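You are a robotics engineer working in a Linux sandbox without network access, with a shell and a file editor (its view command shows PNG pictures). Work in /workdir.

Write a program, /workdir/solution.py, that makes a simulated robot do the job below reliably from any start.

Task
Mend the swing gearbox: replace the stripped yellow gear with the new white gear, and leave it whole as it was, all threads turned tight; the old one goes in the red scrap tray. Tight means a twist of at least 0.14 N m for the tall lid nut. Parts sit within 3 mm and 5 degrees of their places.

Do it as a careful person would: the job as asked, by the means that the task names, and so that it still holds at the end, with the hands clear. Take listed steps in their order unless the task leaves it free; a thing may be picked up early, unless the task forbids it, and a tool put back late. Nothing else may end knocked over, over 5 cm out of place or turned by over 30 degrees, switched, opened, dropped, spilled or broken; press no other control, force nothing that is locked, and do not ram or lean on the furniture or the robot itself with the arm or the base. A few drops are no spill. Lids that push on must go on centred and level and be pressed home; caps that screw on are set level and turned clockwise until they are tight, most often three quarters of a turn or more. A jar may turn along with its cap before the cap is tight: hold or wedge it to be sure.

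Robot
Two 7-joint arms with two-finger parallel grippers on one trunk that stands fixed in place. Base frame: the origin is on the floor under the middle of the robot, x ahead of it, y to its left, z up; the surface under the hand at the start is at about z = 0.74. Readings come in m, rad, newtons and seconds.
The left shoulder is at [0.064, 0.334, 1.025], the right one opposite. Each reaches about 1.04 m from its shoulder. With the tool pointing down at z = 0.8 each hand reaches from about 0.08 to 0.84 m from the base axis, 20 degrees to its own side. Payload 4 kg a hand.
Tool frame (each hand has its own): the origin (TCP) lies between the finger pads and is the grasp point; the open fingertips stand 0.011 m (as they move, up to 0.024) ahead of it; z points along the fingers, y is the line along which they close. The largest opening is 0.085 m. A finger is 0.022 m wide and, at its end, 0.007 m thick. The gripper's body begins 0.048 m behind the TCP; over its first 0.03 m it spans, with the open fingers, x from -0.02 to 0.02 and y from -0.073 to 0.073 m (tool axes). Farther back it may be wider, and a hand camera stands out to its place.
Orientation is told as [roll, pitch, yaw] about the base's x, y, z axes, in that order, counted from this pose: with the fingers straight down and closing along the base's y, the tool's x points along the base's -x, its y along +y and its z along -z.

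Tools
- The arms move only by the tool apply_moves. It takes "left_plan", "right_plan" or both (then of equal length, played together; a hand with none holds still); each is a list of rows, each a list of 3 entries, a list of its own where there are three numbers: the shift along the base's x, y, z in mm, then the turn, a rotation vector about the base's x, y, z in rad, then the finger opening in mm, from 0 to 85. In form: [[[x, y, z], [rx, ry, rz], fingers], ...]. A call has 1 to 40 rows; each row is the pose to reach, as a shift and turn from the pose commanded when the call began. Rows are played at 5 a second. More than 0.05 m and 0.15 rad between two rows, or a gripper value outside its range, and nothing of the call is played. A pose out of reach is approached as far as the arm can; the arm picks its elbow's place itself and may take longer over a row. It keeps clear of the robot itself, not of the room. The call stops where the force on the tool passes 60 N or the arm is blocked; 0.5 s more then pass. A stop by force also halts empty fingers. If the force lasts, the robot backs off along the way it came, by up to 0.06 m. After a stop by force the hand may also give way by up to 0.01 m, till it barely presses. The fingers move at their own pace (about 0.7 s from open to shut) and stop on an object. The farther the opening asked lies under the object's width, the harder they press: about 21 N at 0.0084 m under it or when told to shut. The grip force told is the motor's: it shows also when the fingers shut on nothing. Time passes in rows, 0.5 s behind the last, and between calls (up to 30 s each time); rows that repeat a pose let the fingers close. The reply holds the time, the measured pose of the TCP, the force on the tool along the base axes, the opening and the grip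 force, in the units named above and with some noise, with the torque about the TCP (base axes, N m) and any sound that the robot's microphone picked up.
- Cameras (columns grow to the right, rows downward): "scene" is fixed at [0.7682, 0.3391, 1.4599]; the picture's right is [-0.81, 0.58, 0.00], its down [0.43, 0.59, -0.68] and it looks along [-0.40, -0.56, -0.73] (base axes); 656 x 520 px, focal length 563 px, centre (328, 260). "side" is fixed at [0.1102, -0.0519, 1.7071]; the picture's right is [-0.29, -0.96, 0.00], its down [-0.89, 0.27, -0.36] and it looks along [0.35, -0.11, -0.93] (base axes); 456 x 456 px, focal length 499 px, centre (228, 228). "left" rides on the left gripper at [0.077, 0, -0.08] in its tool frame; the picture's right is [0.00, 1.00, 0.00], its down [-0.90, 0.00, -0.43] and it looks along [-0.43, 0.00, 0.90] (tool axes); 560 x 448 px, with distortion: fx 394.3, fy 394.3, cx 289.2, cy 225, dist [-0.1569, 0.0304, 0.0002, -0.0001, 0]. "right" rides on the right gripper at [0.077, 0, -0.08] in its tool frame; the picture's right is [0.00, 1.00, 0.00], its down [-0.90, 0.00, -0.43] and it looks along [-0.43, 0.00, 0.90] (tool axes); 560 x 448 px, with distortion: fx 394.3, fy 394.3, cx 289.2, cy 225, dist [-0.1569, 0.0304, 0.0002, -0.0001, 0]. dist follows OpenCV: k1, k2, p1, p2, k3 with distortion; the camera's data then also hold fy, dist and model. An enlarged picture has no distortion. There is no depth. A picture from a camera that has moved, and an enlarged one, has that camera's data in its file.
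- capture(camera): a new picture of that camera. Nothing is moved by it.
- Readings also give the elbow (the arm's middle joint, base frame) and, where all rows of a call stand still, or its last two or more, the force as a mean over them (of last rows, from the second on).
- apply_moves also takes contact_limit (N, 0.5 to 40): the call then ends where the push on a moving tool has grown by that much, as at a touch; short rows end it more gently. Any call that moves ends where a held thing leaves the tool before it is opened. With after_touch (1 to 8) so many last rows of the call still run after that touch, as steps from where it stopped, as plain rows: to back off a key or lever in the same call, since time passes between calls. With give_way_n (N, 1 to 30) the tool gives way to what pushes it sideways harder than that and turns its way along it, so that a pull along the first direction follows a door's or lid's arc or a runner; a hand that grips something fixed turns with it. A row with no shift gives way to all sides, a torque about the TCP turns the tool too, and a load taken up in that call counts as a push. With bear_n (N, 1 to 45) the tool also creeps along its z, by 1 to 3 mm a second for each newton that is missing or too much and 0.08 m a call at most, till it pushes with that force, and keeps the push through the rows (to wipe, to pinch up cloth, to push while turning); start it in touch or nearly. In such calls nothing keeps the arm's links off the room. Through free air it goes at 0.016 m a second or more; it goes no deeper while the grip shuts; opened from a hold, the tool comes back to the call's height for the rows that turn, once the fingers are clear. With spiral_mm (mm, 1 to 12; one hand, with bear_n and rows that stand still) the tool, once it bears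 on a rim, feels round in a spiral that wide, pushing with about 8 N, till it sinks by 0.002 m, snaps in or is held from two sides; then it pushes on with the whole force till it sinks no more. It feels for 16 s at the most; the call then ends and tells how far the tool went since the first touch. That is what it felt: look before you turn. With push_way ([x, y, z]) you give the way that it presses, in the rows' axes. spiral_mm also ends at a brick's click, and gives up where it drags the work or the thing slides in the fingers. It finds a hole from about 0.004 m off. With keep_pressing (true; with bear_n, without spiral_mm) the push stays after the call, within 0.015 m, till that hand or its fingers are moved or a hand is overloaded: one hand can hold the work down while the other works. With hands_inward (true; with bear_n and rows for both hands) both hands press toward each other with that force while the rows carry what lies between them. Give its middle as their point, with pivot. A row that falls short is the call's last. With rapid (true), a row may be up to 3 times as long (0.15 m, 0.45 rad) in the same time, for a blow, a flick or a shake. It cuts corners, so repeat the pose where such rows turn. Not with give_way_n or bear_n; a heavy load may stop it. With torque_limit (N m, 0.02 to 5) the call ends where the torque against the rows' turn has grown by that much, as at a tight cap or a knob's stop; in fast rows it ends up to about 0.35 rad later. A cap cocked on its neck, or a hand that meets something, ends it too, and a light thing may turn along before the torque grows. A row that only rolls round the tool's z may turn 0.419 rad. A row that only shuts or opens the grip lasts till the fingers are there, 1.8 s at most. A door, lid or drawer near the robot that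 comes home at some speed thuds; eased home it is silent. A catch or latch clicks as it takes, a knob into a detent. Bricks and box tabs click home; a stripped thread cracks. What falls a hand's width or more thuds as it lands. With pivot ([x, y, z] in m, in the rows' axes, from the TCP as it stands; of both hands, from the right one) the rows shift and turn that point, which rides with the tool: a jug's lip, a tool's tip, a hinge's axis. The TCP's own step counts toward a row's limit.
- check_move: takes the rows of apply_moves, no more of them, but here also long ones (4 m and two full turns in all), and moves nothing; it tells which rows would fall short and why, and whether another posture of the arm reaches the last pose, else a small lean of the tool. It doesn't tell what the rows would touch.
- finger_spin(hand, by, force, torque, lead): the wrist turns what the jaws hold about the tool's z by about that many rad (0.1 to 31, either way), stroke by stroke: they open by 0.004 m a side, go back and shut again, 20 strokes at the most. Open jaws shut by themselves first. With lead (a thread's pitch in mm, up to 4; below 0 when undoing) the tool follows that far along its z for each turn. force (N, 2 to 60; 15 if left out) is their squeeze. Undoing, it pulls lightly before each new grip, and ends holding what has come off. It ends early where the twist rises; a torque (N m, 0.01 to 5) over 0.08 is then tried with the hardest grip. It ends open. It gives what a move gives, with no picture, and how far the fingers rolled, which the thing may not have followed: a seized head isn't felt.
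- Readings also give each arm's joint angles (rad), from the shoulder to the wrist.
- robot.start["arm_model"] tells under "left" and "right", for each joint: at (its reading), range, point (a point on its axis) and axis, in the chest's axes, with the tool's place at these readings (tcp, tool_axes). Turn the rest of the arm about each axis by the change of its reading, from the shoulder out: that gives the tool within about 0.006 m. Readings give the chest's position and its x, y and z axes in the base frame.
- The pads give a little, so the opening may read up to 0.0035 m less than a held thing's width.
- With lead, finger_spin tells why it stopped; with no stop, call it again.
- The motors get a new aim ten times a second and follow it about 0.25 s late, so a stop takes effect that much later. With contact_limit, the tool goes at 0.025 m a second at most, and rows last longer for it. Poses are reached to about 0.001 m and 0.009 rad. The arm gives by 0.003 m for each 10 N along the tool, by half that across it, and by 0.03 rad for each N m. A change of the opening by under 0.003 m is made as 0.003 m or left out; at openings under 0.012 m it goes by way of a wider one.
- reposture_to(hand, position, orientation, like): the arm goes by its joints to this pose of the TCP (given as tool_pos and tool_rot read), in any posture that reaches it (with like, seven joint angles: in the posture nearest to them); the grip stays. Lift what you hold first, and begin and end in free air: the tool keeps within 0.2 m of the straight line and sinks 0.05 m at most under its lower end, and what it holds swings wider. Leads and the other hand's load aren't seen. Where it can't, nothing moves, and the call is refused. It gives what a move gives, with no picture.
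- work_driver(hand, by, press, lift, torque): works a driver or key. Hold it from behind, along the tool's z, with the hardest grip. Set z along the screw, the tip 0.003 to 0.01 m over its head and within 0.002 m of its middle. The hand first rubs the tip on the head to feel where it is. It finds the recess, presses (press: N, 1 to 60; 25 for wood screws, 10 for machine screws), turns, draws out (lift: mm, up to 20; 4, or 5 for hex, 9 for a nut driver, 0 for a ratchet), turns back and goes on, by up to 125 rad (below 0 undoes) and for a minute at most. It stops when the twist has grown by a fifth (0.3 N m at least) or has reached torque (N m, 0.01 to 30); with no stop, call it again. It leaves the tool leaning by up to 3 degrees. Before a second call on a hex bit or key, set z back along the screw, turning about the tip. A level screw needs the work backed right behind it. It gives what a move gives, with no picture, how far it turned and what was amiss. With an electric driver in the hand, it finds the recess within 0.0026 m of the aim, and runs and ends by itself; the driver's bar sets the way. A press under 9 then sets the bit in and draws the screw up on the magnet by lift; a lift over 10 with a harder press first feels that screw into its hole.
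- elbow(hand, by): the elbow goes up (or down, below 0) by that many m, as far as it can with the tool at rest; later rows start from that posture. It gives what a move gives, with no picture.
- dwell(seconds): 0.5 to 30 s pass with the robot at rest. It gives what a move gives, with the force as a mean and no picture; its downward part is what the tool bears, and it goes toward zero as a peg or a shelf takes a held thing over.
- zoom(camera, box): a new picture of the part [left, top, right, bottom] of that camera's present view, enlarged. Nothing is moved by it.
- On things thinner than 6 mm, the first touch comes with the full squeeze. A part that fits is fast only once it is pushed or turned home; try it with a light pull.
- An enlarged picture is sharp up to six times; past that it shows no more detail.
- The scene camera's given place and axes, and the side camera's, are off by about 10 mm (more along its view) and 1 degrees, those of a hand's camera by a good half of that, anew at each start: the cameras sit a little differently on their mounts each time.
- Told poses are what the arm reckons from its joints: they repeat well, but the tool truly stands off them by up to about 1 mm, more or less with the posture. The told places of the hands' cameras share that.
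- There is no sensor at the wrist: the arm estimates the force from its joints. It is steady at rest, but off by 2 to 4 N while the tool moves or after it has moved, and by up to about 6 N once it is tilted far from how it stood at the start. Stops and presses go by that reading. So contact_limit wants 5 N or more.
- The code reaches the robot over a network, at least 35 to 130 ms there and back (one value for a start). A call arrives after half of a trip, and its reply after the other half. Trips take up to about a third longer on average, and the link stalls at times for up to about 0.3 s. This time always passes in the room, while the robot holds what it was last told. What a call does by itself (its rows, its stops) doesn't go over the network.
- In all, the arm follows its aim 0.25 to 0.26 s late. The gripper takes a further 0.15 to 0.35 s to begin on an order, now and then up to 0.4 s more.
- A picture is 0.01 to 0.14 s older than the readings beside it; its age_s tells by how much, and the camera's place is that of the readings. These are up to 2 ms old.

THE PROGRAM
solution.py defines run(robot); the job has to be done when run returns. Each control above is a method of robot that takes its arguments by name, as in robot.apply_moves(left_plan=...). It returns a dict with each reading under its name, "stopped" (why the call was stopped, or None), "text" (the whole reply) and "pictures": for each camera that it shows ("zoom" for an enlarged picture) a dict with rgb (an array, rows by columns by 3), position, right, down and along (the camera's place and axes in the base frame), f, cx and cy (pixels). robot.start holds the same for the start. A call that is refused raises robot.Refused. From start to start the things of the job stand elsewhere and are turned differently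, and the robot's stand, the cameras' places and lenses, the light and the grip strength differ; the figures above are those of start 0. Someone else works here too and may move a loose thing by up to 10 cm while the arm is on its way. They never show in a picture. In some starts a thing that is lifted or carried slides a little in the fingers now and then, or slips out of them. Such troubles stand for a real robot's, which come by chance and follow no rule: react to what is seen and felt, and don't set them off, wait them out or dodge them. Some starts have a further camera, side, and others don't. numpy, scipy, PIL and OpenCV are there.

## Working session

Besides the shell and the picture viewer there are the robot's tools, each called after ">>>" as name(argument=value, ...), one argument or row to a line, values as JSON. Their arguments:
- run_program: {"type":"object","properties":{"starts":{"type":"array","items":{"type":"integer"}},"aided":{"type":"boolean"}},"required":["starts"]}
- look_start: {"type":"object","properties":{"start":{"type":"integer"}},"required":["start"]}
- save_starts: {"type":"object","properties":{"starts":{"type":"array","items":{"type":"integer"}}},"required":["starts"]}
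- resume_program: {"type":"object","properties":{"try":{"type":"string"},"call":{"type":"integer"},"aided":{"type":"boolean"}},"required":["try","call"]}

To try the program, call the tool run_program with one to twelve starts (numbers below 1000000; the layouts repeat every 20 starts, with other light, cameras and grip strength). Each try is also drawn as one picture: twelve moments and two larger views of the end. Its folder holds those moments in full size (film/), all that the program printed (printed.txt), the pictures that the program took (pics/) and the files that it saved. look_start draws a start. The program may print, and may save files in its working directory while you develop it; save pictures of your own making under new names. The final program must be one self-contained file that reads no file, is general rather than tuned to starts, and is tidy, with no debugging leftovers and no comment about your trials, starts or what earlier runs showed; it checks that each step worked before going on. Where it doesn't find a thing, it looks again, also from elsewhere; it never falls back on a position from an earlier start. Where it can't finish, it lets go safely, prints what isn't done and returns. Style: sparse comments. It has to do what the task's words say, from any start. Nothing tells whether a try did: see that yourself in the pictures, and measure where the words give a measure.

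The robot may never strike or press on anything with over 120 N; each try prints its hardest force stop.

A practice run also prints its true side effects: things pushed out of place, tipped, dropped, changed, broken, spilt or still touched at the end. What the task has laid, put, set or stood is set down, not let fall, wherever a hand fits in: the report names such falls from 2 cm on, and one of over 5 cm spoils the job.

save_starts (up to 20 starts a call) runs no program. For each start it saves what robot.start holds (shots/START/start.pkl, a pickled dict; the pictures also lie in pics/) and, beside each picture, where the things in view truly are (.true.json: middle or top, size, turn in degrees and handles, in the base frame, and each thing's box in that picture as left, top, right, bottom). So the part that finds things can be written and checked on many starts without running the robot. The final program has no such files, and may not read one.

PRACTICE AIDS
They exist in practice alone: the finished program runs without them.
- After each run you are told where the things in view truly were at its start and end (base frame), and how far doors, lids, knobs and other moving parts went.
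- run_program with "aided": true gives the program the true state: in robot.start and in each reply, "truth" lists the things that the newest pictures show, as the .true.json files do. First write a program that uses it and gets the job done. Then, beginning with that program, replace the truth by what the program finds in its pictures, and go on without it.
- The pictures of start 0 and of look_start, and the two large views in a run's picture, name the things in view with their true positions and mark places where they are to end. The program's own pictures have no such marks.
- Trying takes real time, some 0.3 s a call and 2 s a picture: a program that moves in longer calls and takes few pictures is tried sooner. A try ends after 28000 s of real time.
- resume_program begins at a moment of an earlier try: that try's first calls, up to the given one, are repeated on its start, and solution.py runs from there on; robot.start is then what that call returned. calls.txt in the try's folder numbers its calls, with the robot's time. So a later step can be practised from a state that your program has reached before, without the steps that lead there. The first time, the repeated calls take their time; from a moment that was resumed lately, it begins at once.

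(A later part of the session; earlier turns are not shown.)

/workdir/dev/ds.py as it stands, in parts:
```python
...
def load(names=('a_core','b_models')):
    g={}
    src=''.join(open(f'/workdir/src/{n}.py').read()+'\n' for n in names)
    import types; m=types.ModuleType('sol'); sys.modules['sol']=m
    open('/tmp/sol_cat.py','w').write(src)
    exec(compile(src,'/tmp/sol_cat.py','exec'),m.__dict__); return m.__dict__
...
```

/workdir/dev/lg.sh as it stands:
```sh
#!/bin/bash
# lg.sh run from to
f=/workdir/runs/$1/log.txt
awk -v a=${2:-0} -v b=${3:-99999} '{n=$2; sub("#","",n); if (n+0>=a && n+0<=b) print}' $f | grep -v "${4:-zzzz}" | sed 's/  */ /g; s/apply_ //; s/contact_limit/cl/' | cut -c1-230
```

```bash
cd /workdir && dev/lg.sh 025_start8 25 201 "fit \|look " | cut -c1-220 | awk '{n=$2; sub("#","",n); if (n+0<78 || n+0>96) print}' | head -150
```

```text
 47.3 #25 7 [464.5 116.4 899.4] [-0.002, 0.478, 1.571] F [ 1.6 1.7 -1.5] Tz -0.11 w85.2 g0 ey0.02 q7 -2.34 right hand out of reach, approached as far as the arm can: row 5 (row 5: joint 6 at its end (1 is at the shoulder
 47.3 #26 -> find_support board None [463.93 77.01 739.9 ] r[0.0, -0.001, 0.53]
 47.3 #26 seek new gear
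 50.0 #27 8 [ 459.9 85.1 1064.8] [-0.002, 0.274, 1.571] F [ 2.7 1.3 -2.7] Tz -0.29 w85.2 g0 ey-0.06 q7 -2.34 right hand out of reach, approached as far as the arm can: row 6 (row 6: joint 6 at its end (1 is at the should
 50.0 #29 find_part 0.87 [564.6 89.73 752.07] r[0.0, -0.001, 0.195] 0.8s
 52.1 #30 8 [ 474.7 91.6 1040.8] [-0.01, 0.295, 1.569] F [1.1 1.2 0.1] Tz 0.0 w85.2 g0 ey-0.05 q7 -2.31 right hand out of reach, approached as far as the arm can: row 2 (row 2: joint 6 at its end (1 is at the shoulder); 
 54.3 #33 6 [519.1 38. 983.2] [-0.012, -0.127, 1.567] F [ 1.4 2.2 -2.3] Tz 0.01 w85.2 g0 ey-0.14 q7 -2.00
 54.3 #35 find_part 0.54 [564.03 89.6 752.97] r[0.0, 0.0, 0.194] 1.5s
 54.3 #35 -> seek new gear None [564.03 89.6 752.97] r[0.0, 0.0, 0.194]
 54.3 #35 take new gear
 58.0 #36 3 [542.5 77.8 930.1] [-0.005, -0.121, 1.486] F [ 0.5 0. -0.7] Tz 0.06 w31.6 g0 ey-0.10 q7 -2.10
 62.3 #37 19 {'cl': 10} [541.4 77.6 843.1] [-0.005, -0.122, 1.476] F [ 1.6 -0.7 -1.6] Tz -0.02 w31.2 g0 ey-0.09 q7 -2.06
 62.3 #39 -> track table True [ 0. 0. 740.5] r[0.0, 0.0, 0.0]
 62.3 #39 -> sight new gear True local [564.45 90.35 12.37] r[0.001, -0.0, 0.196]
 63.7 #40 2 [553.3 83.8 826.6] [-0.005, -0.089, 1.484] F [ 1.7 1.2 -0.8] Tz 0.04 w19.2 g0 ey-0.07 q7 -2.08
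 65.7 #41 7 {'cl': 7} [553.4 84. 801.1] [-0.005, -0.089, 1.484] F [ 0.3 -0.4 -2.8] Tz 0.01 w19.2 g0 ey-0.07 q7 -2.07
 66.8 #42 3 [553.4 84.1 827.5] [-0.005, -0.089, 1.484] F [ 1.8 1.4 -1.5] Tz 0.12 w19.2 g0 ey-0.08 q7 -2.08
 68.3 #43 2 {'cl': 10} [553.5 84. 827.1] [-0.005, -0.089, 1.484] F [ 1.9 1.3 -1.6] Tz 0.12 w31.2 g0 ey-0.08 q7 -2.08
 68.3 #45 -> track table True [ 0. 0. 740.5] r[0.0, 0.0, 0.0]
 68.3 #45 -> sight new gear True local [564.27 90.42 12.19] r[0.002, -0.0, 0.195]
 69.7 #46 2 [558.2 87. 818.1] [-0.003, -0.061, 1.483] F [ 0.6 1. -1.7] Tz -0.05 w19.2 g0 ey-0.07 q7 -2.10
 71.7 #47 TRUE new white gear (0.565, 0.091, 0.762) -43.0 4
 71.7 #47 7 {'cl': 7} [559.6 88. 795.9] [-0.007, -0.065, 1.484] F [0.8 0.1 1.2] Tz -0.08 w19.6 g0 ey-0.06 q7 -2.10
 72.8 #48 TRUE new white gear (0.564, 0.09, 0.762) -43.0 0
 72.8 #48 3 [558.7 87.1 818.8] [-0.004, -0.063, 1.482] F [ 2.2 1.2 -2.7] Tz -0.21 w19.2 g0 ey-0.07 q7 -2.10
 74.3 #49 2 {'cl': 10} [558.8 87.2 818.7] [-0.004, -0.063, 1.484] F [ 2.2 1.1 -2.6] Tz -0.2 w31.2 g0 ey-0.07 q7 -2.10
 74.3 #51 -> track table True [ 0. 0. 740.5] r[0.0, 0.0, 0.0]
 74.3 #51 -> sight new gear True local [564.02 90.43 12.21] r[0.003, -0.001, 0.194]
 76.2 #52 2 [561.4 88.1 814.7] [0.0, -0.051, 1.482] F [ 1.7 1.5 -0.3] Tz 0.08 w19.2 g0 ey-0.07 q7 -2.11
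 78.1 #53 TRUE new white gear (0.563, 0.091, 0.762) -43.0 0
 78.1 #53 7 {'cl': 7} [560.8 88. 789.1] [0.002, -0.051, 1.482] F [ 1.1 1.1 -1.5] Tz -0.04 w19.2 g0 ey-0.06 q7 -2.10
 79.2 #54 3 [560.9 88.2 815.1] [0.0, -0.051, 1.482] F [ 1.4 -0.2 -2.3] Tz 0.06 w19.2 g0 ey-0.07 q7 -2.12
 80.7 #55 2 {'cl': 10} [560.9 88.2 814.8] [-0.004, -0.043, 1.482] F [ 2. 0.4 -1. ] Tz 0.03 w31.2 g0 ey-0.06 q7 -2.12
 80.7 #57 -> track table True [ 0. 0. 740.5] r[0.0, 0.0, 0.0]
 80.7 #57 -> sight new gear True local [562.71 90.38 12.21] r[0.004, -0.001, 0.196]
 82.1 #58 2 [561. 89.4 812.5] [0.0, -0.031, 1.484] F [ 1.3 1. -2.9] Tz 0.14 w19.2 g0 ey-0.06 q7 -2.13
 84.1 #59 7 {'cl': 7} [561.4 89. 786.9] [0.0, -0.031, 1.482] F [ 1.8 1.5 -3.1] Tz 0.07 w19.2 g0 ey-0.06 q7 -2.12
 85.4 #60 TRUE new white gear (0.562, 0.091, 0.762) -43.0 1
 85.4 #60 2 [561.3 89. 788.3] [0.0, -0.031, 1.482] F [ 2.4 -1.1 -0.4] Tz 0.04 w14.8 g29 ey-0.06 q7 -2.12
 86.8 #61 TRUE new white gear (0.562, 0.091, 0.776) -43.0 1
 86.8 #61 4 {'cl': 14} [561.8 89.5 801.9] [0.0, -0.031, 1.482] F [ 2.2 0.4 -1.8] Tz -0.09 w14.8 g30 ey-0.06 q7 -2.13
 86.8 #61 -> take new gear None [563.21 90.88 766.31] r[0.004, -0.001, 0.196]
 86.8 #61 put new gear
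 90.1 #62 TRUE new white gear (0.262, -0.151, 0.886) -38.0 2
 90.1 #62 13 [ 262.2 -153. 911.6] [0.002, -0.061, 1.569] F [1.8 0. 0. ] Tz 0.07 w14.8 g29 ey-0.30 q7 -2.11
 95.6 #63 TRUE new white gear (0.262, -0.15, 0.766) -38.0 2
 95.6 #63 25 {'cl': 10} [ 262. -152.4 791.8] [0.003, -0.058, 1.569] F [ 1.5 1.1 -3.8] Tz 0.13 w14.8 g29 ey-0.20 q7 -1.69
 95.6 #65 sight_held new gear was [ 0.39 -1.28 -35.62] r[-0.025, 0.008, -1.286]
 95.6 #65 -> sight_held new gear 0.2879333 local [ 0.45 -0.87 -35.58] r[-0.026, 0.007, -1.268]
 95.6 #65 -> track table True [ 0. 0. 740.5] r[0.0, 0.0, 0.0]
 95.6 #65 lower new gear
 97.2 #66 TRUE new white gear (0.263, -0.15, 0.759) -39.0 1
 97.2 #66 3 [ 263. -151.9 784.7] [0.0, -0.049, 1.554] F [ 1.1 1.7 -0.8] Tz 0.13 w14.8 g30 ey-0.19 q7 -1.70
 99.0 #67 TRUE new white gear (0.263, -0.15, 0.75) -38.0 0
 99.0 #67 6 {'cl': 6} [ 262.9 -151.9 776.1] [0.0, -0.049, 1.554] F [ 3.4 -0.8 -0.2] Tz 0.09 w14.8 g30 ey-0.19 q7 -1.67
 99.0 #67 -> lower new gear True [ 263.81 -149.72 740.59] r[0.02, -0.007, 0.286]
 100.3 #68 2 [ 262.9 -151.8 775.1] [0.0, -0.049, 1.554] F [ 2. 0.9 -1.5] Tz 0.09 w20.0 g0 ey-0.19 q7 -1.67
 101.9 #69 5 [ 263.2 -152.4 799.2] [0.0, -0.049, 1.554] F [ 3.3 0. -1.9] Tz 0.08 w20.0 g0 ey-0.20 q7 -1.73
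 101.9 #71 -> track table True [ 0. 0. 740.5] r[0.0, 0.0, 0.0]
 101.9 #71 -> sight new gear False local [ 264.74 -150.34 0. ] r[0.0, 0.0, 0.286]
 101.9 #71 -> put new gear False [ 264.74 -150.34 740.5 ] r[0.0, 0.0, 0.286]
 101.9 #71 take new gear
 103.2 #72 2 {'cl': 10} [ 264.8 -150.6 799. ] [-0.003, -0.018, 1.571] F [ 1.4 -0.5 -2.6] Tz 0.04 w32.0 g0 ey-0.19 q7 -1.79
 103.2 #74 -> track table True [ 0. 0. 740.5] r[0.0, 0.0, 0.0]
 103.2 #74 -> sight new gear False local [ 264.74 -150.34 0. ] r[0.0, 0.0, 0.286]
 103.2 #74 seek new gear
 105.4 #75 7 [ 264.6 -171. 966.8] [-0.003, 0.192, 1.569] F [ 1.8 1.1 -3. ] Tz -0.03 w32.0 g0 ey-0.29 q7 -2.40
 107.3 #77 6 [ 279.9 -150.6 1076.9] [0.002, 0.34, 1.571] F [ 0.4 1.3 -2. ] Tz -0.08 w31.6 g0 ey-0.27 q7 -2.40
 128.7 #97 TRUE new white gear (0.265, -0.15, 0.758) -38.0 1
 128.7 #97 3 [ 265. -149.6 782. ] [0.005, 0.014, 1.578] F [-0.2 -1. 0.4] Tz -0.2 w14.8 g27 ey-0.17 q7 -1.78
 130.4 #98 TRUE new white gear (0.265, -0.151, 0.75) -38.0 0
 130.4 #98 6 {'cl': 6} [ 265. -150.3 773.9] [0.004, 0.012, 1.576] F [ 1.5 -1.6 0.9] Tz 0.15 w14.8 g27 ey-0.16 q7 -1.76
 130.4 #98 -> lower new gear True [ 264.69 -150.7 740.52] r[0.0, 0.004, 0.287]
 131.8 #99 2 [ 264.8 -150.2 772.2] [0.003, 0.013, 1.577] F [ 3.2 0.2 -3.1] Tz 0.15 w20.0 g0 ey-0.16 q7 -1.75
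 133.3 #100 5 [ 265.1 -150. 798.3] [0.003, 0.013, 1.577] F [0.3 0.7 0.2] Tz 0.04 w20.0 g0 ey-0.18 q7 -1.81
 133.3 #102 -> track table True [ 0. 0. 740.5] r[0.0, 0.0, 0.0]
 133.3 #102 -> sight new gear True local [ 264.78 -150.61 -0.02] r[0.001, -0.0, 0.291]
 133.3 #102 -> put new gear True [ 264.78 -150.61 740.48] r[0.001, -0.0, 0.291]
 133.3 #102 take knob
 137.4 #103 16 [ 390.1 -150.2 902.4] [-0.002, -0.002, 3.129] F [ 3.8 -0.6 -1.2] Tz -0.03 w46.0 g0 ey-0.24 q7 -0.37
 137.4 #105 -> track gearbox True [ 388.95 -150.37 740.47] r[-0.0, -0.0, -0.006]
 137.4 #105 -> sight knob True local [ 0.56 0.14 99.31] r[-0.0, -0.0, 0.0]
 139.8 #106 2 [ 389.3 -150.5 902.5] [-0.002, -0.002, 3.138] F [ 3.2 -0.4 -2.4] Tz 0.0 w34.0 g0 ey-0.24 q7 -0.36
 141.7 #107 7 {'cl': 7} [ 389.4 -150.2 875.1] [-0.002, -0.002, 3.138] F [ 2.6 -1.2 -1.3] Tz 0.11 w34.0 g0 ey-0.22 q7 -0.33
 143.2 #108 2 [ 389.1 -150.2 874.9] [-0.002, -0.002, 3.138] F [ 2.1 -1.2 -1.7] Tz 0.14 w20.0 g26 ey-0.23 q7 -0.33
 145.2 #109 TRUE blue swing knob (0.39, -0.15, 0.877) -90.0 0
 145.2 #109 7 {'cl': 14} [ 389.5 -150.9 900.7] [-0.002, -0.002, 3.138] F [ 2.9 2.4 -1.2] Tz -0.06 w20.0 g25 ey-0.24 q7 -0.35 heard: pop
 145.2 #109 -> take knob None [ 389.9 -150.91 865.58] r[-0.0, -0.0, -0.006]
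 145.2 #109 put knob
 148.1 #110 TRUE blue swing knob (0.393, 0.075, 0.888) -172.0 0
 148.1 #110 11 [393. 75.5 911.4] [0.0, 0.002, 1.709] F [ 2.3 -0.9 -0.3] Tz 0.08 w20.0 g25 ey-0.08 q7 -2.01
 153.1 #111 TRUE blue swing knob (0.393, 0.075, 0.785) -172.0 0
 153.1 #111 22 {'cl': 10} [393.1 75.2 809. ] [0.0, 0.002, 1.71] F [ 2. 1.4 -2.7] Tz 0.06 w20.0 g26 ey-0.05 q7 -1.93
 153.1 #113 sight_held knob was [ -0.47 0.07 -35.12] r[-0.002, -0.002, 3.14]
 153.1 #113 -> sight_held knob 0.6403855 local [ -0.74 0.28 -35.38] r[-0.005, -0.003, 3.14]
 153.1 #113 -> track board True [463.63 76.38 740.06] r[0.0, -0.001, 0.53]
 153.1 #113 lower knob
 154.7 #114 TRUE blue swing knob (0.393, 0.075, 0.78) -172.0 1
 154.7 #114 3 [392.7 75.2 803.5] [-0.007, -0.01, 1.711] F [ 1.3 0.7 -1.6] Tz -0.11 w20.0 g26 ey-0.05 q7 -1.91
 157.2 #115 TRUE blue swing knob (0.393, 0.075, 0.765) -172.0 1
 157.2 #115 10 {'cl': 6} [393. 75.2 788. ] [-0.007, -0.009, 1.711] F [-0.2 -0.5 3.2] Tz -0.03 w20.0 g26 ey-0.04 q7 -1.90
 157.2 #115 -> lower knob True [393.02 74.78 752.62] r[0.002, 0.006, -1.433]
 159.0 #116 TRUE blue swing knob (0.393, 0.075, 0.764) -172.0 0
 159.0 #116 2 [392.9 75.2 788. ] [-0.007, -0.009, 1.711] F [ 0.6 0.3 -1.2] Tz -0.04 w33.6 g0 ey-0.04 q7 -1.90
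 160.6 #117 5 [392.7 74.9 815.1] [-0.007, -0.009, 1.711] F [ 2.2 1.2 -0.9] Tz -0.15 w33.6 g0 ey-0.05 q7 -1.92
 160.6 #119 -> track board True [463.34 76.45 740.06] r[0.0, -0.001, 0.532]
 160.6 #119 -> sight knob True local [-61.75 34.41 12.34] r[0.0, -0.001, -1.963]
 160.6 #119 -> put knob True [392.67 74.81 752.37] r[0.001, -0.0, -1.431]
 160.6 #119 take lid nut
 164.2 #120 13 [ 389. -109. 898.2] [0.0, -0.002, 3.136] F [ 0.4 1.4 -1.1] Tz 0.09 w42.8 g0 ey-0.22 q7 -0.47
 165.8 #121 5 {'cl': 10} [ 389.2 -108.1 880.5] [0.0, 0.0, 3.133] F [ 0.7 -0.3 -1.2] Tz -0.03 w42.8 g0 ey-0.21 q7 -0.46
 165.8 #123 -> track gearbox True [ 389.51 -150.23 740.5 ] r[-0.0, -0.0, -0.006]
 165.8 #123 -> sight lid nut True local [-0.43 41.94 61.95] r[0.001, -0.0, -0.0]
 170.2 #124 17 [ 389.2 -109. 880. ] [-0.002, -0.001, 0.901] F [ 1.7 1.8 -1.9] Tz -0.23 w30.8 g0 ey-0.14 q7 -2.33
 172.1 #125 7 {'cl': 7} [ 389.2 -108.9 856.1] [-0.002, 0.0, 0.902] F [ 2. -0.1 -1.8] Tz 0.03 w30.8 g0 ey-0.13 q7 -2.29
 173.6 #126 2 [ 389.1 -108.8 856.3] [0.0, -0.002, 0.902] F [ 1.7 0. -1.8] Tz 0.04 w19.6 g26 ey-0.13 q7 -2.29
 173.6 #126 unscrew lid nut
 181.0 #127 TRUE gearbox lid (0.39, -0.157, 0.817) -90.0 0
 181.0 #127 TRUE tall lid nut (0.39, -0.108, 0.823) -163.0 0
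 181.0 #127 34 [ 389. -108.3 856.8] [0.003, -0.004, -0.384] F [ 0.1 2.6 -0.5] Tz -0.05 w19.6 g25 ey-0.30 q7 1.78
 182.3 #128 2 [ 389. -108.3 856.8] [0.003, -0.002, -0.382] F [ 0.1 1.7 -0.5] Tz -0.03 w31.2 g0 ey-0.30 q7 1.78
 189.7 #129 34 [ 389.4 -108.5 856.5] [-0.002, -0.002, 0.899] F [ 1.2 0.6 -1.4] Tz 0.01 w31.2 g0 ey-0.12 q7 -2.28
 191.2 #130 2 [ 389.4 -108.4 856.7] [-0.004, -0.002, 0.899] F [ 1.6 0.5 -0.1] Tz 0.01 w20.0 g27 ey-0.12 q7 -2.28
 198.6 #131 TRUE tall lid nut (0.39, -0.108, 0.823) 123.0 0
 198.6 #131 34 [ 389.4 -108.4 857.3] [0.0, 0.002, -0.382] F [ 3. 0.4 -2.3] Tz -0.22 w20.0 g28 ey-0.30 q7 1.78
 199.9 #132 2 [ 389.4 -108.4 857.3] [0.0, 0.002, -0.382] F [ 3.3 0.5 -2.8] Tz -0.24 w30.4 g0 ey-0.30 q7 1.78
 207.3 #133 34 [ 389.3 -109. 857.5] [0.004, 0.002, 0.901] F [ 2.5 -0.6 -2.1] Tz -0.08 w30.4 g0 ey-0.12 q7 -2.28
 208.6 #134 2 [ 389.3 -109. 857.5] [0.003, 0.002, 0.902] F [ 2.5 -0.5 -2.1] Tz -0.09 w19.6 g25 ey-0.13 q7 -2.28
 216.0 #135 TRUE tall lid nut (0.39, -0.108, 0.824) 51.0 0
 216.0 #135 TRUE tall lid nut (0.39, -0.206, 0.822) -90.0 0
 216.0 #135 34 [ 388.9 -108.3 858. ] [0.002, 0.002, -0.382] F [ 2.4 0.7 -1.7] Tz 0.22 w19.6 g26 ey-0.30 q7 1.78
 217.3 #136 2 [ 388.9 -108.3 858. ] [0.002, 0.002, -0.382] F [ 2.4 0.4 -2. ] Tz 0.19 w31.2 g0 ey-0.30 q7 1.78
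 224.7 #137 34 [ 389.6 -108.5 858.4] [-0.002, 0.002, 0.9] F [ 0.8 -0.6 -1. ] Tz -0.04 w31.2 g0 ey-0.12 q7 -2.29
 226.0 #138 2 [ 389.4 -108.7 858.4] [0.0, 0.004, 0.903] F [-0.4 0.3 -1.9] Tz -0.01 w20.0 g27 ey-0.12 q7 -2.29
 233.4 #139 TRUE tall lid nut (0.39, -0.108, 0.825) -23.0 0
 233.4 #139 34 [ 389.2 -108.4 859. ] [0.002, -0.002, -0.38] F [ 2.4 -0.3 -0.9] Tz 0.12 w20.0 g27 ey-0.29 q7 1.80
 234.7 #140 2 [ 389.2 -108.4 859. ] [0.002, -0.002, -0.38] F [ 2.3 -0.3 -1. ] Tz 0.07 w30.8 g0 ey-0.29 q7 1.80
 242.1 #141 34 [ 388.9 -108.1 858.1] [0.002, 0.0, 0.896] F [ 0.5 -0.3 -2.8] Tz 0.09 w30.8 g0 ey-0.13 q7 -2.30
 243.4 #142 2 [ 389.3 -108.2 858.3] [0.0, 0.0, 0.897] F [ 2.4 -1.4 -2.8] Tz 0.09 w19.2 g25 ey-0.13 q7 -2.30
 250.8 #143 TRUE tall lid nut (0.39, -0.108, 0.825) -97.0 0
 250.8 #143 34 [ 389.5 -108.4 859.1] [0.0, 0.0, -0.382] F [ 1.3 -0.1 -1.6] Tz 0.21 w19.2 g25 ey-0.30 q7 1.79
 252.2 #144 2 [ 389.5 -108.4 859.1] [0.0, 0.0, -0.384] F [ 1.5 0.1 -2. ] Tz 0.21 w31.2 g0 ey-0.30 q7 1.79
 259.6 #145 34 [ 389.5 -108.6 859.7] [0.0, 0.0, 0.901] F [ 0.1 0.5 -0.1] Tz -0.01 w31.2 g0 ey-0.13 q7 -2.29
 261.1 #146 2 [ 389.2 -108.6 859.8] [0.002, 0.0, 0.902] F [-0.4 0.7 0.5] Tz -0.02 w20.0 g27 ey-0.13 q7 -2.29
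 268.5 #147 TRUE tall lid nut (0.39, -0.108, 0.825) -170.0 0
 268.5 #147 TRUE tall lid nut (0.39, -0.206, 0.822) -90.0 0
 268.5 #147 34 [ 389.2 -108.3 859.9] [0.004, -0.002, -0.379] F [ 0.8 1.4 -3.1] Tz -0.07 w20.0 g28 ey-0.30 q7 1.81
 270.2 #148 TRUE tall lid nut (0.39, -0.108, 0.83) -170.0 0
 270.2 #148 6 {'cl': 6} [ 389. -108.6 864.4] [0.003, -0.002, -0.381] F [ 1.6 -0.2 -2.5] Tz -0.09 w20.0 g26 ey-0.30 q7 1.81
 270.2 #148 -> unscrew lid nut None [ 389.31 -108.28 811.27] r[0.001, -0.001, -0.006]
```

```bash
cd /workdir && dev/lg.sh 025_start4 25 66 "fit \|look " | cut -c1-330 ; grep -h "out of reach" runs/025_start18/log.txt | cut -c1-400 | head -5; dev/lg.sh 025_start18 30 50 "fit \|look "
```

```text
 56.7 #25 7 [361. 128.9 898.1] [0.002, 0.593, 1.569] F [ 3.1 -0.2 -0.3] Tz -0.19 w85.3 g0 ey0.05 q7 -2.42
 56.7 #26 -> find_support board None [360.27 68.07 740.29] r[0.0, -0.0, -0.208]
 56.7 #26 seek new gear
 59.5 #27 9 [ 279.9 58.2 1076.3] [0.0, 0.351, 1.569] F [ 2.3 2.4 -0.7] Tz -0.27 w85.3 g0 ey-0.07 q7 -2.35
 59.5 #29 find_part 0.80 [255.53 54.82 746.82] r[-0.253, -0.571, 0.217] 0.8s
 62.8 #30 8 [249.8 107.6 905.1] [0.002, 0.551, 1.567] F [ 1.4 0.2 -0.7] Tz 0.06 w85.3 g0 ey0.03 q7 -2.48
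 65.1 #33 7 [249.7 28.9 911. ] [0.004, 0.054, 1.567] F [ 2.9 -1.3 -0.8] Tz -0.09 w85.3 g0 ey-0.12 q7 -2.24
 65.1 #35 find_part 0.67 [255.98 54.49 749.39] r[-0.251, -0.574, 0.215] 1.7s
 65.1 #35 -> seek new gear None [255.98 54.49 749.39] r[-0.251, -0.574, 0.215]
 65.1 #35 take new gear
 70.6 #36 6 [231. 51.8 902.2] [-0.433, 0.067, 1.511] F [-0.3 0. -0.2] Tz 0.16 w31.3 g0 ey-0.13 q7 -3.02 right hand out of reach, approached as far as the arm can: row 5 (row 5: the arm would meet the robot's body; short by 0.004 m
 72.4 #37 22 {'cl': 10} [231.2 51.5 878.2] [-0.435, 0.067, 1.51] F [-0.4 1.7 -1.4] Tz -0.13 w31.3 g0 ey-0.11 q7 -3.05 right hand out of reach, approached as far as the arm can: row 6 (row 6: the arm would meet the robot's body; sh
 72.4 #39 -> track table True [ 0. 0. 740.38] r[0.0, 0.0, 0.0]
 72.4 #39 -> sight new gear True local [256.24 54.62 8.94] r[-0.25, -0.577, 0.219]
 74.3 #40 3 [231.1 51.5 878.3] [-0.433, 0.067, 1.511] F [-0.4 1.8 -1.5] Tz -0.12 w19.1 g0 ey-0.11 q7 -3.05 right hand out of reach, approached as far as the arm can: row 1 (row 1: the arm would meet the robot's body; short by 0.02
 75.9 #41 7 {'cl': 7} [239.2 49.8 866.2] [-0.433, 0.067, 1.511] F [ 1.6 1.2 -1.5] Tz -0.15 w19.1 g0 ey-0.10 q7 -3.04 right hand out of reach, approached as far as the arm can: row 5 (row 5: the arm would meet the robot's body; sho
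 76.9 #42 3 [231.5 50.8 878.1] [-0.433, 0.067, 1.511] F [ 2.5 0. -2.1] Tz -0.06 w19.1 g0 ey-0.11 q7 -3.05 right hand out of reach, approached as far as the arm can: row 2 (row 2: the arm would meet the robot's body; short by 0.003
 78.5 #43 2 {'cl': 10} [231.6 50.9 878. ] [-0.433, 0.067, 1.511] F [ 2.5 0. -2.2] Tz -0.05 w31.3 g0 ey-0.11 q7 -3.05
 78.5 #45 -> track table True [ 0. 0. 740.38] r[0.0, 0.0, 0.0]
 78.5 #45 -> sight new gear True local [256.28 54.62 8.84] r[-0.25, -0.576, 0.218]
 80.4 #46 3 [231.6 50.9 878. ] [-0.433, 0.067, 1.511] F [ 2.6 0. -2.1] Tz -0.08 w19.1 g0 ey-0.11 q7 -3.05 right hand out of reach, approached as far as the arm can: row 1 (row 1: the arm would meet the robot's body; short by 0.021
 82.0 #47 7 {'cl': 7} [238.6 49.6 867.6] [-0.433, 0.067, 1.51] F [ 0.7 -0.2 -1. ] Tz -0.06 w19.1 g0 ey-0.10 q7 -3.04 right hand out of reach, approached as far as the arm can: row 5 (row 5: the arm would meet the robot's body; sho
 83.0 #48 3 [231.6 51.3 877.2] [-0.433, 0.067, 1.511] F [ 1. -1.2 -1. ] Tz 0.04 w19.1 g0 ey-0.11 q7 -3.05 right hand out of reach, approached as far as the arm can: row 2 (row 2: the arm would meet the robot's body; short by 0.004
 84.6 #49 2 {'cl': 10} [231.7 51.4 877.3] [-0.433, 0.067, 1.51] F [ 1. -1.2 -1.1] Tz 0.03 w31.3 g0 ey-0.11 q7 -3.05
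 84.6 #51 -> track table True [ 0. 0. 740.38] r[0.0, 0.0, 0.0]
 84.6 #51 -> sight new gear True local [256.21 54.72 8.59] r[-0.25, -0.577, 0.219]
 86.5 #52 3 [231.7 51.4 877.3] [-0.433, 0.067, 1.51] F [ 1. -1.2 -1. ] Tz 0.04 w19.1 g0 ey-0.11 q7 -3.05 right hand out of reach, approached as far as the arm can: row 1 (row 1: the arm would meet the robot's body; short by 0.021 
 88.2 #53 7 {'cl': 7} [238.3 49.8 867.4] [-0.433, 0.067, 1.511] F [ 0.5 -2.2 -1.3] Tz 0.16 w19.1 g0 ey-0.10 q7 -3.04 right hand out of reach, approached as far as the arm can: row 5 (row 5: the arm would meet the robot's body; sho
 89.2 #54 3 [231.5 51.3 877.4] [-0.433, 0.067, 1.511] F [ 0.7 -0.6 -0.7] Tz 0.03 w19.1 g0 ey-0.11 q7 -3.05 right hand out of reach, approached as far as the arm can: row 2 (row 2: the arm would meet the robot's body; short by 0.00
 90.8 #55 2 {'cl': 10} [231.7 51.3 877.2] [-0.433, 0.067, 1.51] F [ 0.8 -0.7 -0.7] Tz 0.04 w31.3 g0 ey-0.11 q7 -3.05
 90.8 #57 -> track table True [ 0. 0. 740.38] r[0.0, 0.0, 0.0]
 90.8 #57 -> sight new gear True local [256.29 54.75 8.51] r[-0.25, -0.577, 0.219]
 92.8 #58 3 [231.7 51.3 877.2] [-0.433, 0.067, 1.51] F [ 0.8 -0.7 -0.7] Tz 0.05 w19.1 g0 ey-0.11 q7 -3.05 right hand out of reach, approached as far as the arm can: row 1 (row 1: the arm would meet the robot's body; short by 0.021
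 94.4 #59 7 {'cl': 7} [238.9 49.7 866.8] [-0.433, 0.067, 1.51] F [ 0.7 0.3 -1.1] Tz -0.13 w19.1 g0 ey-0.10 q7 -3.05 right hand out of reach, approached as far as the arm can: row 5 (row 5: the arm would meet the robot's body; shor
 95.4 #60 3 [230.8 50.7 878.5] [-0.433, 0.065, 1.511] F [ 0.3 -0.5 -1.4] Tz 0.04 w19.1 g0 ey-0.11 q7 -3.06 right hand out of reach, approached as far as the arm can: row 2 (row 2: the arm would meet the robot's body; short by 0.00
 97.0 #61 2 {'cl': 10} [230.9 50.7 878.4] [-0.433, 0.067, 1.51] F [ 0.2 -0.5 -1.4] Tz 0.04 w31.3 g0 ey-0.11 q7 -3.06
 97.0 #63 -> track table True [ 0. 0. 740.38] r[0.0, 0.0, 0.0]
 97.0 #63 -> sight new gear True local [256.18 54.72 8.3 ] r[-0.25, -0.577, 0.219]
 98.9 #64 3 [230.9 50.7 878.4] [-0.433, 0.067, 1.51] F [ 0.2 -0.5 -1.4] Tz 0.03 w19.1 g0 ey-0.11 q7 -3.06 right hand out of reach, approached as far as the arm can: row 1 (row 1: the arm would meet the robot's body; short by 0.021
 100.5 #65 7 {'cl': 7} [239.2 49.6 866.3] [-0.433, 0.067, 1.51] F [ 0.1 -0.2 -0.2] Tz 0.05 w19.1 g0 ey-0.10 q7 -3.04 right hand out of reach, approached as far as the arm can: row 5 (row 5: the arm would meet the robot's body; sho
 101.7 #66 3 [231.2 50.7 878.1] [-0.433, 0.065, 1.51] F [ 2.3 -0.9 0.3] Tz -0.04 w19.1 g0 ey-0.11 q7 -3.06 right hand out of reach, approached as far as the arm can: row 3 (row 3: the arm would meet the robot's body; short by 0.01
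  49.3 #25      apply_ 7  [381.9 150.1 899. ] [-0.004, 0.531, 1.574] F [-2.9  0.   1.4] Tz 0.21 w85.2 g0 ey0.03 q7 -2.53 right hand out of reach, approached as far as the arm can: row 5 (row 5: joint 6 at its end (1 is at the shoulder); short by 0.012 m and 0.07 rad)
  61.8 #36      apply_ 6  [255.8  90.8 902.2] [-0.447, -0.021, 1.527] F [ 0.3 -1.2  2. ] Tz 0.13 w32.1 g0 ey-0.11 q7 -2.96 right hand out of reach, approached as far as the arm can: row 5 (row 5: the arm would meet the robot's body; short by 0.003 m and 0.052 rad)
  63.6 #37      apply_ 22 {'contact_limit': 10} [256.2  90.2 880.4] [-0.447, -0.019, 1.527] F [-1.  -1.7  0.2] Tz 0.15 w32.1 g0 ey-0.10 q7 -3.04 right hand out of reach, approached as far as the arm can: row 6 (row 6: the arm would meet the robot's body; short by 0.007 m and 0.0 rad)
  65.3 #40      apply_ 3  [256.2  90.2 880.6] [-0.447, -0.019, 1.527] F [-1.1 -1.7  0.2] Tz 0.15 w19.2 g0 ey-0.10 q7 -3.04 right hand out of reach, approached as far as the arm can: row 1 (row 1: the arm would meet the robot's body; short by 0.021 m and 0.035 rad)
  66.6 #41      apply_ 7 {'contact_limit': 7} [262.6  90.  871.8] [-0.447, -0.019, 1.527] F [-1.  -2.8  1.9] Tz 0.16 w19.2 g0 ey-0.10 q7 -3.04 right hand out of reach, approached as far as the arm can: row 4 (row 4: the arm would meet the robot's body; short by 0.003 m and 0.0 rad)
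 55.1 #30 8 [276.3 146.8 906.3] [0.003, 0.511, 1.574] F [-1.9 -1.8 0.9] Tz 0.19 w85.2 g0 ey0.02 q7 -2.66
 57.2 #33 7 [276.1 70. 913. ] [-0.004, 0.024, 1.571] F [ 1.9 0.2 -0.1] Tz 0.0 w85.2 g0 ey-0.13 q7 -2.46
 57.2 #35 find_part 0.58 [282.36 97.57 749.91] r[-0.154, -0.602, 0.21] 1.8s
 57.2 #35 -> seek new gear None [282.36 97.57 749.91] r[-0.154, -0.602, 0.21]
 57.2 #35 take new gear
 61.8 #36 6 [255.8 90.8 902.2] [-0.447, -0.021, 1.527] F [ 0.3 -1.2 2. ] Tz 0.13 w32.1 g0 ey-0.11 q7 -2.96 right hand out of reach, approached as far as the arm can: row 5 (row 5: the arm would meet the robot's body; short by 0.00
 63.6 #37 22 {'cl': 10} [256.2 90.2 880.4] [-0.447, -0.019, 1.527] F [-1. -1.7 0.2] Tz 0.15 w32.1 g0 ey-0.10 q7 -3.04 right hand out of reach, approached as far as the arm can: row 6 (row 6: the arm would meet the robot's body; sh
 63.6 #39 -> track table True [ 0. 0. 740.15] r[0.0, 0.0, 0.0]
 63.6 #39 -> sight new gear True local [282.35 97.68 9.37] r[-0.151, -0.605, 0.214]
 65.3 #40 3 [256.2 90.2 880.6] [-0.447, -0.019, 1.527] F [-1.1 -1.7 0.2] Tz 0.15 w19.2 g0 ey-0.10 q7 -3.04 right hand out of reach, approached as far as the arm can: row 1 (row 1: the arm would meet the robot's body; short by 0.02
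 66.6 #41 7 {'cl': 7} [262.6 90. 871.8] [-0.447, -0.019, 1.527] F [-1. -2.8 1.9] Tz 0.16 w19.2 g0 ey-0.10 q7 -3.04 right hand out of reach, approached as far as the arm can: row 4 (row 4: the arm would meet the robot's body; short
 67.8 #42 3 [247.9 91. 892.2] [-0.447, -0.021, 1.527] F [-0.3 -1.6 -0.7] Tz -0.01 w19.2 g0 ey-0.11 q7 -3.04
 69.3 #43 2 {'cl': 10} [248.2 91. 892. ] [-0.447, -0.021, 1.527] F [-0.3 -1.6 -0.9] Tz 0.0 w32.1 g0 ey-0.11 q7 -3.04
 69.3 #45 -> track table True [ 0. 0. 740.15] r[0.0, 0.0, 0.0]
 69.3 #45 -> sight new gear True local [282.25 98.06 9.04] r[-0.151, -0.606, 0.214]
 71.1 #46 3 [248.2 91. 890.2] [-0.447, -0.021, 1.527] F [ 0.7 -1.6 0.1] Tz 0.06 w19.2 g0 ey-0.11 q7 -3.04 right hand out of reach, approached as far as the arm can: row 1 (row 1: the arm would meet the robot's body; short by 0.023
 72.5 #47 7 {'cl': 7} [255. 90.6 881.2] [-0.454, -0.023, 1.527] F [ 0.5 -2.5 1.9] Tz 0.2 w19.2 g0 ey-0.10 q7 -3.05 right hand out of reach, approached as far as the arm can: row 4 (row 4: the arm would meet the robot's body; short
 73.6 #48 3 [239. 91.6 902.1] [-0.454, -0.023, 1.527] F [ 2.4 -1.5 0.7] Tz 0.1 w19.2 g0 ey-0.12 q7 -3.07
 75.2 #49 2 {'cl': 10} [239.2 91.6 901.9] [-0.454, -0.023, 1.527] F [ 2.3 -1.5 0.7] Tz 0.12 w32.1 g0 ey-0.12 q7 -3.07
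```

```bash
cd /workdir && dev/lg.sh 025_start8 148 201 "zzz" | cut -c1-220 | head -120; cat runs/025_start8/calls.txt | sed -n 145,160p | cut -c1-200
```

```text
 270.2 #148 TRUE tall lid nut (0.39, -0.108, 0.83) -170.0 0
 270.2 #148 6 {'cl': 6} [ 389. -108.6 864.4] [0.003, -0.002, -0.381] F [ 1.6 -0.2 -2.5] Tz -0.09 w20.0 g26 ey-0.30 q7 1.81
 270.2 #148 -> unscrew lid nut None [ 389.31 -108.28 811.27] r[0.001, -0.001, -0.006]
 272.2 #149 TRUE tall lid nut (0.39, -0.108, 0.856) -170.0 0
 272.2 #149 7 {'cl': 14} [ 389.1 -108.7 890.7] [0.003, -0.002, -0.381] F [ 1.6 0.7 -3.3] Tz -0.27 w20.0 g27 ey-0.30 q7 1.84
 272.2 #149 -> take lid nut None [ 389.41 -108.38 837.57] r[0.001, -0.001, -0.006]
 272.2 #149 put lid nut
 279.0 #150 TRUE tall lid nut (0.513, 0.226, 0.751) -18.0 93
 279.0 #150 TRUE tall lid nut (0.39, -0.206, 0.822) -90.0 0
 279.0 #150 30 [495.9 144. 929.8] [0.002, 0.0, 1.726] F [ 0.6 0.4 -3. ] Tz 0.1 w10.4 g0 ey-0.06 q7 -2.09 heard: thud stopped in row 30 (right hand): the held thing left the tool; the commanded pose is now the measured on
 279.0 #150 seek lid nut
 281.4 #151 TRUE tall lid nut (0.513, 0.226, 0.75) -19.0 92
 281.4 #151 6 [495.8 123.6 966.9] [-0.005, 0.201, 1.57] F [ 0.7 1.3 -2.2] Tz -0.11 w60.0 g0 ey-0.03 q7 -2.30
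 281.4 #152 look 53 pose-aim [ 0.21 -0.17 0.57] [-1. -5. 1.]
 283.5 #153 6 [ 481.9 122.7 1005.7] [0.0, 0.251, 1.574] F [ 3.1 1.6 -2.2] Tz -0.19 w60.0 g0 ey-0.04 q7 -2.37 right hand out of reach, approached as far as the arm can: row 3 (row 3: joint 6 at its end (1 is at the should
 283.5 #154 look 54 pose-aim [ 21.71 -0.66 -71.02] [98. 0. 3.]
 283.5 #155 find_part 0.18 [505.58 200.85 740.26] r[-0.0, 0.0, -0.005] 0.1s
 285.6 #156 6 [ 470.6 32.1 1041.3] [-0.003, 0.276, 1.573] F [ 2.6 1.3 -2.9] Tz -0.15 w60.0 g0 ey-0.10 q7 -2.29
 285.6 #157 look 56 pose-aim [ 10.37 -1.01 -35.27] [75. -3. 2.]
 285.6 #158 find_part 0.26 [660.41 35.36 741.3 ] r[0.0, 0.0, -0.004] 0.1s
 287.1 #159 6 [ 466.9 87.4 1051. ] [-0.002, 0.291, 1.571] F [ 2.5 1.1 -1.5] Tz -0.31 w60.0 g0 ey-0.06 q7 -2.34 right hand out of reach, approached as far as the arm can: row 3 (row 3: joint 6 at its end (1 is at the shou
 287.1 #160 look 58 pose-aim [ 7.15 -36.06 -25.51] [59. -2. 0.]
 287.1 #161 find_part 0.00 [600.04 325.66 740.5 ] r[0.0, 0.0, 0.0] 0.0s
 290.8 #162 14 [ 393.6 -314.5 1064.8] [-0.002, 0.309, 1.573] F [ 1.8 0.5 -2.2] Tz -0.14 w60.0 g0 ey-0.31 q7 -1.90
 290.8 #163 look 60 pose-aim [ 3.59 -18.22 -11.79] [41. -2. 2.]
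 293.0 #164 8 [ 391.5 -135.2 1070.5] [0.0, 0.321, 1.573] F [ 1.5 2.7 -1.3] Tz -0.17 w60.0 g0 ey-0.23 q7 -2.23
 293.0 #165 look 61 pose-aim [ 1.42 -9.04 -6.14] [30. 1. 1.]
 295.2 #166 8 [ 390.9 38.9 1072.7] [-0.003, 0.33, 1.569] F [0.5 1.4 0.5] Tz -0.06 w60.0 g0 ey-0.11 q7 -2.41
 295.2 #167 look 62 pose-aim [ 0.82 -4.63 -3.8 ] [20. -4. -1.]
 296.6 #168 6 [ 427.5 81.1 1073. ] [-0.003, 0.33, 1.569] F [ 0.9 1. -2.7] Tz -0.09 w60.0 g0 ey-0.06 q7 -2.36 right hand out of reach, approached as far as the arm can: row 3 (row 3: joint 6 at its end (1 is at the should
 296.6 #169 look 63 pose-aim [-32.63 -42.24 -3.46] [21. -5. -0.]
 296.6 #170 find_part 0.24 [503.26 200.87 740.82] r[-0.0, 0.0, 0.002] 0.1s
 298.4 #171 5 [ 443.3 17.5 1075.1] [-0.005, 0.333, 1.571] F [ 2.4 0.4 -3.3] Tz -0.22 w60.0 g0 ey-0.10 q7 -2.28
 298.4 #172 look 65 pose-aim [-16.68 -21.11 -1.47] [16. -4. 0.]
 298.4 #173 find_part 0.24 [661.63 35.21 740.02] r[0.0, -0.0, 0.002] 0.1s
 300.8 #174 8 [ 451.1 -153.9 1075.8] [-0.005, 0.342, 1.571] F [ 1.5 2.4 -2.6] Tz -0.17 w60.0 g0 ey-0.20 q7 -2.08
 300.8 #175 look 67 pose-aim [ -8.82 -10.17 -0.92] [ 9. -6. 1.]
 300.8 #176 find_part 0.35 [ 695.02 -132.26 740.36] r[-0.0, -0.0, 0.024] 0.1s
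 304.2 #177 11 [659.4 -95.2 932.9] [-0.007, 0.513, 1.568] F [ 3.9 1.8 -3.2] Tz -0.45 w60.0 g0 ey-0.11 q7 -1.97 right hand out of reach, approached as far as the arm can: row 9 (row 9: joint 4, 6 at its end (1 is at the s
 304.2 #178 look 69 pose-aim [-35.76 -14.17 22.64] [38. -5. 1.]
 306.4 #180 7 [ 677.7 -166.3 927.2] [-0.002, 0.028, 1.571] F [ 1.6 -0.5 0.6] Tz 0.07 w60.0 g0 ey-0.23 q7 -1.77
 306.4 #181 look 71 pose-aim [-17.51 -7.13 10.32] [21. -2. -0.]
 306.4 #182 find_part 0.15 [ 712.22 -134.4 743.42] r[0.0, 0.0, -0.004] 0.1s
 310.1 #183 14 [ 291.1 -220.4 1081.5] [-0.005, 0.333, 1.572] F [ 3. 1.5 -2.1] Tz -0.3 w60.0 g0 ey-0.33 q7 -2.33
 310.1 #184 look 73 pose-aim [-8.79 -4.15 4.94] [16. -5. 4.]
 312.6 #185 9 [ 495.7 -217.8 1078.5] [-0.002, 0.342, 1.574] F [1.9 0.5 0.2] Tz -0.09 w60.0 g0 ey-0.23 q7 -1.95
 312.6 #186 look 74 pose-aim [-4.2 -1.23 1.94] [ 8. -2. 3.]
 315.0 #187 9 [ 497.7 2.6 1077.6] [0.002, 0.34, 1.569] F [ 1.1 2.9 -3.7] Tz -0.04 w60.0 g0 ey-0.10 q7 -2.20
 315.0 #188 look 75 pose-aim [-2.23 -0.99 1.4 ] [ 9. 1. -2.]
 317.2 #189 8 [ 298.7 2.8 1077.7] [0.0, 0.34, 1.569] F [ 2.7 -0.3 -1.4] Tz -0.33 w60.0 g0 ey-0.16 q7 -2.56
 317.2 #190 look 76 pose-aim [-1.28 -0.48 1.2 ] [ 9. 1. -2.]
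 319.0 #191 8 [ 355.8 109.7 1076.3] [0.004, 0.344, 1.571] F [ 3.1 1.2 -0.7] Tz -0.2 w60.0 g0 ey-0.05 q7 -2.50 right hand out of reach, approached as far as the arm can: row 5 (row 5: joint 6 at its end (1 is at the shoul
 319.0 #192 look 77 pose-aim [-33.92 -63.42 0.43] [ 6. 2. -2.]
 320.3 #193 6 [ 375.3 106.2 1078.1] [-0.01, 0.331, 1.568] F [ 2.4 -0.2 -0.8] Tz -0.15 w60.0 g0 ey-0.06 q7 -2.50 right hand out of reach, approached as far as the arm can: row 2 (row 2: joint 6 at its end (1 is at the sho
 320.3 #194 look 78 pose-aim [-84.55 -17.44 1.81] [ 19. -10. -1.]
 320.3 #195 find_part 0.00 [513.98 199. 740.5 ] r[0.0, 0.0, 0.0] 0.1s
 322.2 #196 6 [ 417.5 26.5 1077.8] [-0.012, 0.333, 1.567] F [ 0.2 1.3 -3.9] Tz -0.08 w60.0 g0 ey-0.11 q7 -2.38
 322.2 #197 look 80 pose-aim [-42.47 -8.85 1.13] [ 17. -11. 1.]
 322.2 #198 find_part 0.22 [666.79 34.78 740.82] r[-0.0, -0.0, 0.0] 0.1s
 324.0 #199 5 [ 439.2 -37. 1077. ] [-0.002, 0.339, 1.574] F [ 2.2 2.3 -2.6] Tz -0.19 w60.0 g0 ey-0.15 q7 -2.28
 324.0 #200 look 82 pose-aim [-20.83 -4.37 0.27] [11. -1. 4.]
 324.0 #201 find_part 0.26 [717.49 -48.7 739.73] r[-0.0, -0.0, 0.002] 0.1s
145 259.6 s apply_moves
146 261.1 s apply_moves
147 268.5 s apply_moves
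148 270.2 s apply_moves
149 272.2 s apply_moves
150 279.0 s apply_moves
151 281.4 s apply_moves
152 281.4 s capture
153 283.5 s apply_moves
154 283.5 s capture
155 283.6 s zoom
156 285.6 s apply_moves
157 285.7 s capture
158 285.8 s zoom
159 287.1 s apply_moves
160 287.1 s capture
```

```bash
cd /workdir && cat dev/ds.py | head -120; python3 - <<'E'
import pickle,numpy as np
s=pickle.load(open('shots/0/start.pkl','rb'))
import pprint; np.set_printoptions(precision=3,suppress=True)
pprint.pprint(s['arm_model']['right'])
E
```

```text
import pickle,glob,sys,numpy as np
from PIL import Image
np.set_printoptions(precision=3,suppress=True,linewidth=170)
def load(names=('a_core','b_models')):
    g={}
    src=''.join(open(f'/workdir/src/{n}.py').read()+'\n' for n in names)
    import types; m=types.ModuleType('sol'); sys.modules['sol']=m
    open('/tmp/sol_cat.py','w').write(src)
    exec(compile(src,'/tmp/sol_cat.py','exec'),m.__dict__); return m.__dict__
def sets(pat='02[123]_*'):
    for f in sorted(glob.glob(f'/workdir/runs/{pat}/cal.pkl')):
        D,T=pickle.load(open(f,'rb')); yield f.split('/')[-2],D,T
def toolT(d):
    T=np.eye(4); T[:3,:3]=d['R']; T[:3,3]=d['p']*1000; return T
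def draw(v,bodies,scale=2,others=(),crop=None):
    import cv2
    im=cv2.resize(v.rgb.astype(np.uint8),None,fx=scale,fy=scale,interpolation=cv2.INTER_CUBIC); al=[]
    for shape,T in bodies:
        pts,uv,n=v.edges(shape,T,others)
        if not len(uv): continue
        al.append(uv)
        span=max(2,0.4*v.scale(T[:3,3])); o,c=v.nearest_edges(uv,n,span)
        for p,oo,cc in zip(uv,o,c):
            cv2.circle(im,tuple(int(round(c)) for c in (p+.5)*scale-.5),1,(0,255,0) if abs(oo)<.4*span and cc>8 else (255,0,255),-1)
    if crop and al:
        uv=np.vstack(al)*scale; c=(uv.min(0)+uv.max(0))/2; h=max((uv.max(0)-uv.min(0)).max()/2+20,40)
        M=np.array([[crop/2/h,0,crop/2-c[0]*crop/2/h],[0,crop/2/h,crop/2-c[1]*crop/2/h]])
        im=cv2.warpAffine(im,M,(crop,crop),flags=cv2.INTER_AREA)
    return im
def sheet(ims,cols,width=1700,out='/tmp/m.png'):
    h=max(i.shape[0] for i in ims); w=max(i.shape[1] for i in ims); rows=-(-len(ims)//cols)
    M=np.zeros((rows*h,cols*w,3),np.uint8)
    for k,i in enumerate(ims): M[k//cols*h:k//cols*h+i.shape[0],k%cols*w:k%cols*w+i.shape[1]]=i
    I=Image.fromarray(M)
    if I.width>width: I=I.resize((width,I.height*width//I.width),Image.LANCZOS)
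    I.save(out)
def dims_fit(g,make,d0,dsig,cases,spans=(0.6,0.5,0.4,0.4)):
    """cases: list of (pose, slack, views, others[, mountslack]); joint GN over dims with per-case nuisance (Schur)"""
    d=np.array(d0,float); pose,mapped,inverse=g['pose'],g['mapped'],g['inverse']
    nud=[pose(s[:3],s[3:]) for s in np.eye(6)*1e-4]
    for reach in spans:
        sh=make(d); alt=[make(d+np.eye(len(d))[i]*1e-4) for i in range(len(d))]
        A=np.diag(np.array(dsig,float)**-2); b=(np.array(d0)-d)/np.array(dsig)**2; sc=[]
        for c in cases:
            ms=c.get('mount')
            m=g['fit'](sh,c['pose'],c['views'],c['slack'],(reach*1.5,reach),c.get('others',()),mount_slack=ms); T=m.pose; sc.append(m.score); c['fit']=T
            sp=np.r_[c['slack'],() if ms is None else ms]; n=len(sp)
            dx=inverse(c['pose'])@T; x=np.r_[dx[:3,3],g['rotvec'](dx),np.zeros(n-6)]
            H=np.zeros((n+len(d),)*2); H[:n,:n]=np.diag(sp**-2.); r=np.zeros(n+len(d)); r[:n]=-x/sp**2
            for v in c['views']:
                idx=sh.seen_from(mapped(inverse(T),v.eye)); idx=idx[v.clear(mapped(T,sh.points[idx]),c.get('others',()))]
                if len(idx)<8: continue
                pts,uv,nr=v.edges(sh,T,c.get('others',()))
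                span=max(2,reach*v.scale(mapped(T,pts.mean(0)))); o,con=v.nearest_edges(uv,nr,span)
                w=np.clip((con-3)/10,0,1)/(1+(o/(.35*span))**2)**2*40/len(pts)/(.15*span)**2
                ch=inverse(v.camera)@T
                U=[v.pixels(mapped(ch@N,pts)) for N in nud]+[v.pixels(mapped(inverse(N)@ch,pts)) for N in nud[:n-6]]+[v.pixels(mapped(ch,a.points[idx])) if len(a.points)==len(sh.points) else uv for a in alt]
                J=np.array([((u-uv)*nr).sum(1) for u in U])/1e-4
                H+=(J*w)@J.T; r+=(J*w)@o
            K=H[n:,:n]@np.linalg.inv(H[:n,:n]); A+=H[n:,n:]-K@H[:n,n:]; b+=r[n:]-K@r[:n]
        d+=np.linalg.solve(A,b)
    return d,np.sqrt(np.diag(np.linalg.inv(A))),np.array(sc)
def handT(d): return toolT(d)@np.diag([-1.,1,-1,1])
{'at': [-1.76174, -0.49864, -1.13673, 2.02284, -0.45867, 1.36694, -2.36492],
 'axis': [[0.0, 0.0, 1.0],
          [0.9818, -0.1898, 0.0],
          [-0.0907, -0.4695, -0.8783],
          [0.5642, 0.7025, -0.4338],
          [-0.6986, 0.6862, 0.2026],
          [0.7007, 0.7134, -0.0002],
          [0.0002, 0.0, 1.0]],
 'point': [[0.06, -0.33, -0.1284],
           [0.0547, -0.329, 0.0],
           [0.0676, -0.229, 0.1848],
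           [0.0902, -0.1258, 0.3668],
           [0.2395, -0.2643, 0.3218],
           [0.3136, -0.3369, 0.3003],
           [0.3137, -0.3368, 0.1329]],
 'range': [[-3.05433, 3.05433],
           [-2.19911, 2.19911],
           [-3.05433, 3.05433],
           [0.03491, 2.53073],
           [-3.05433, 3.05433],
           [-2.04204, 2.04204],
           [-3.05433, 3.05433]],
 'slides': [False, False, False, False, False, False, False],
 'tcp': [0.3136, -0.3368, -0.0092],
 'tool_axes': [[-1.0, -0.0002, 0.0002],
               [-0.0002, 1.0, 0.0],
               [-0.0002, 0.0, -1.0]]}
```

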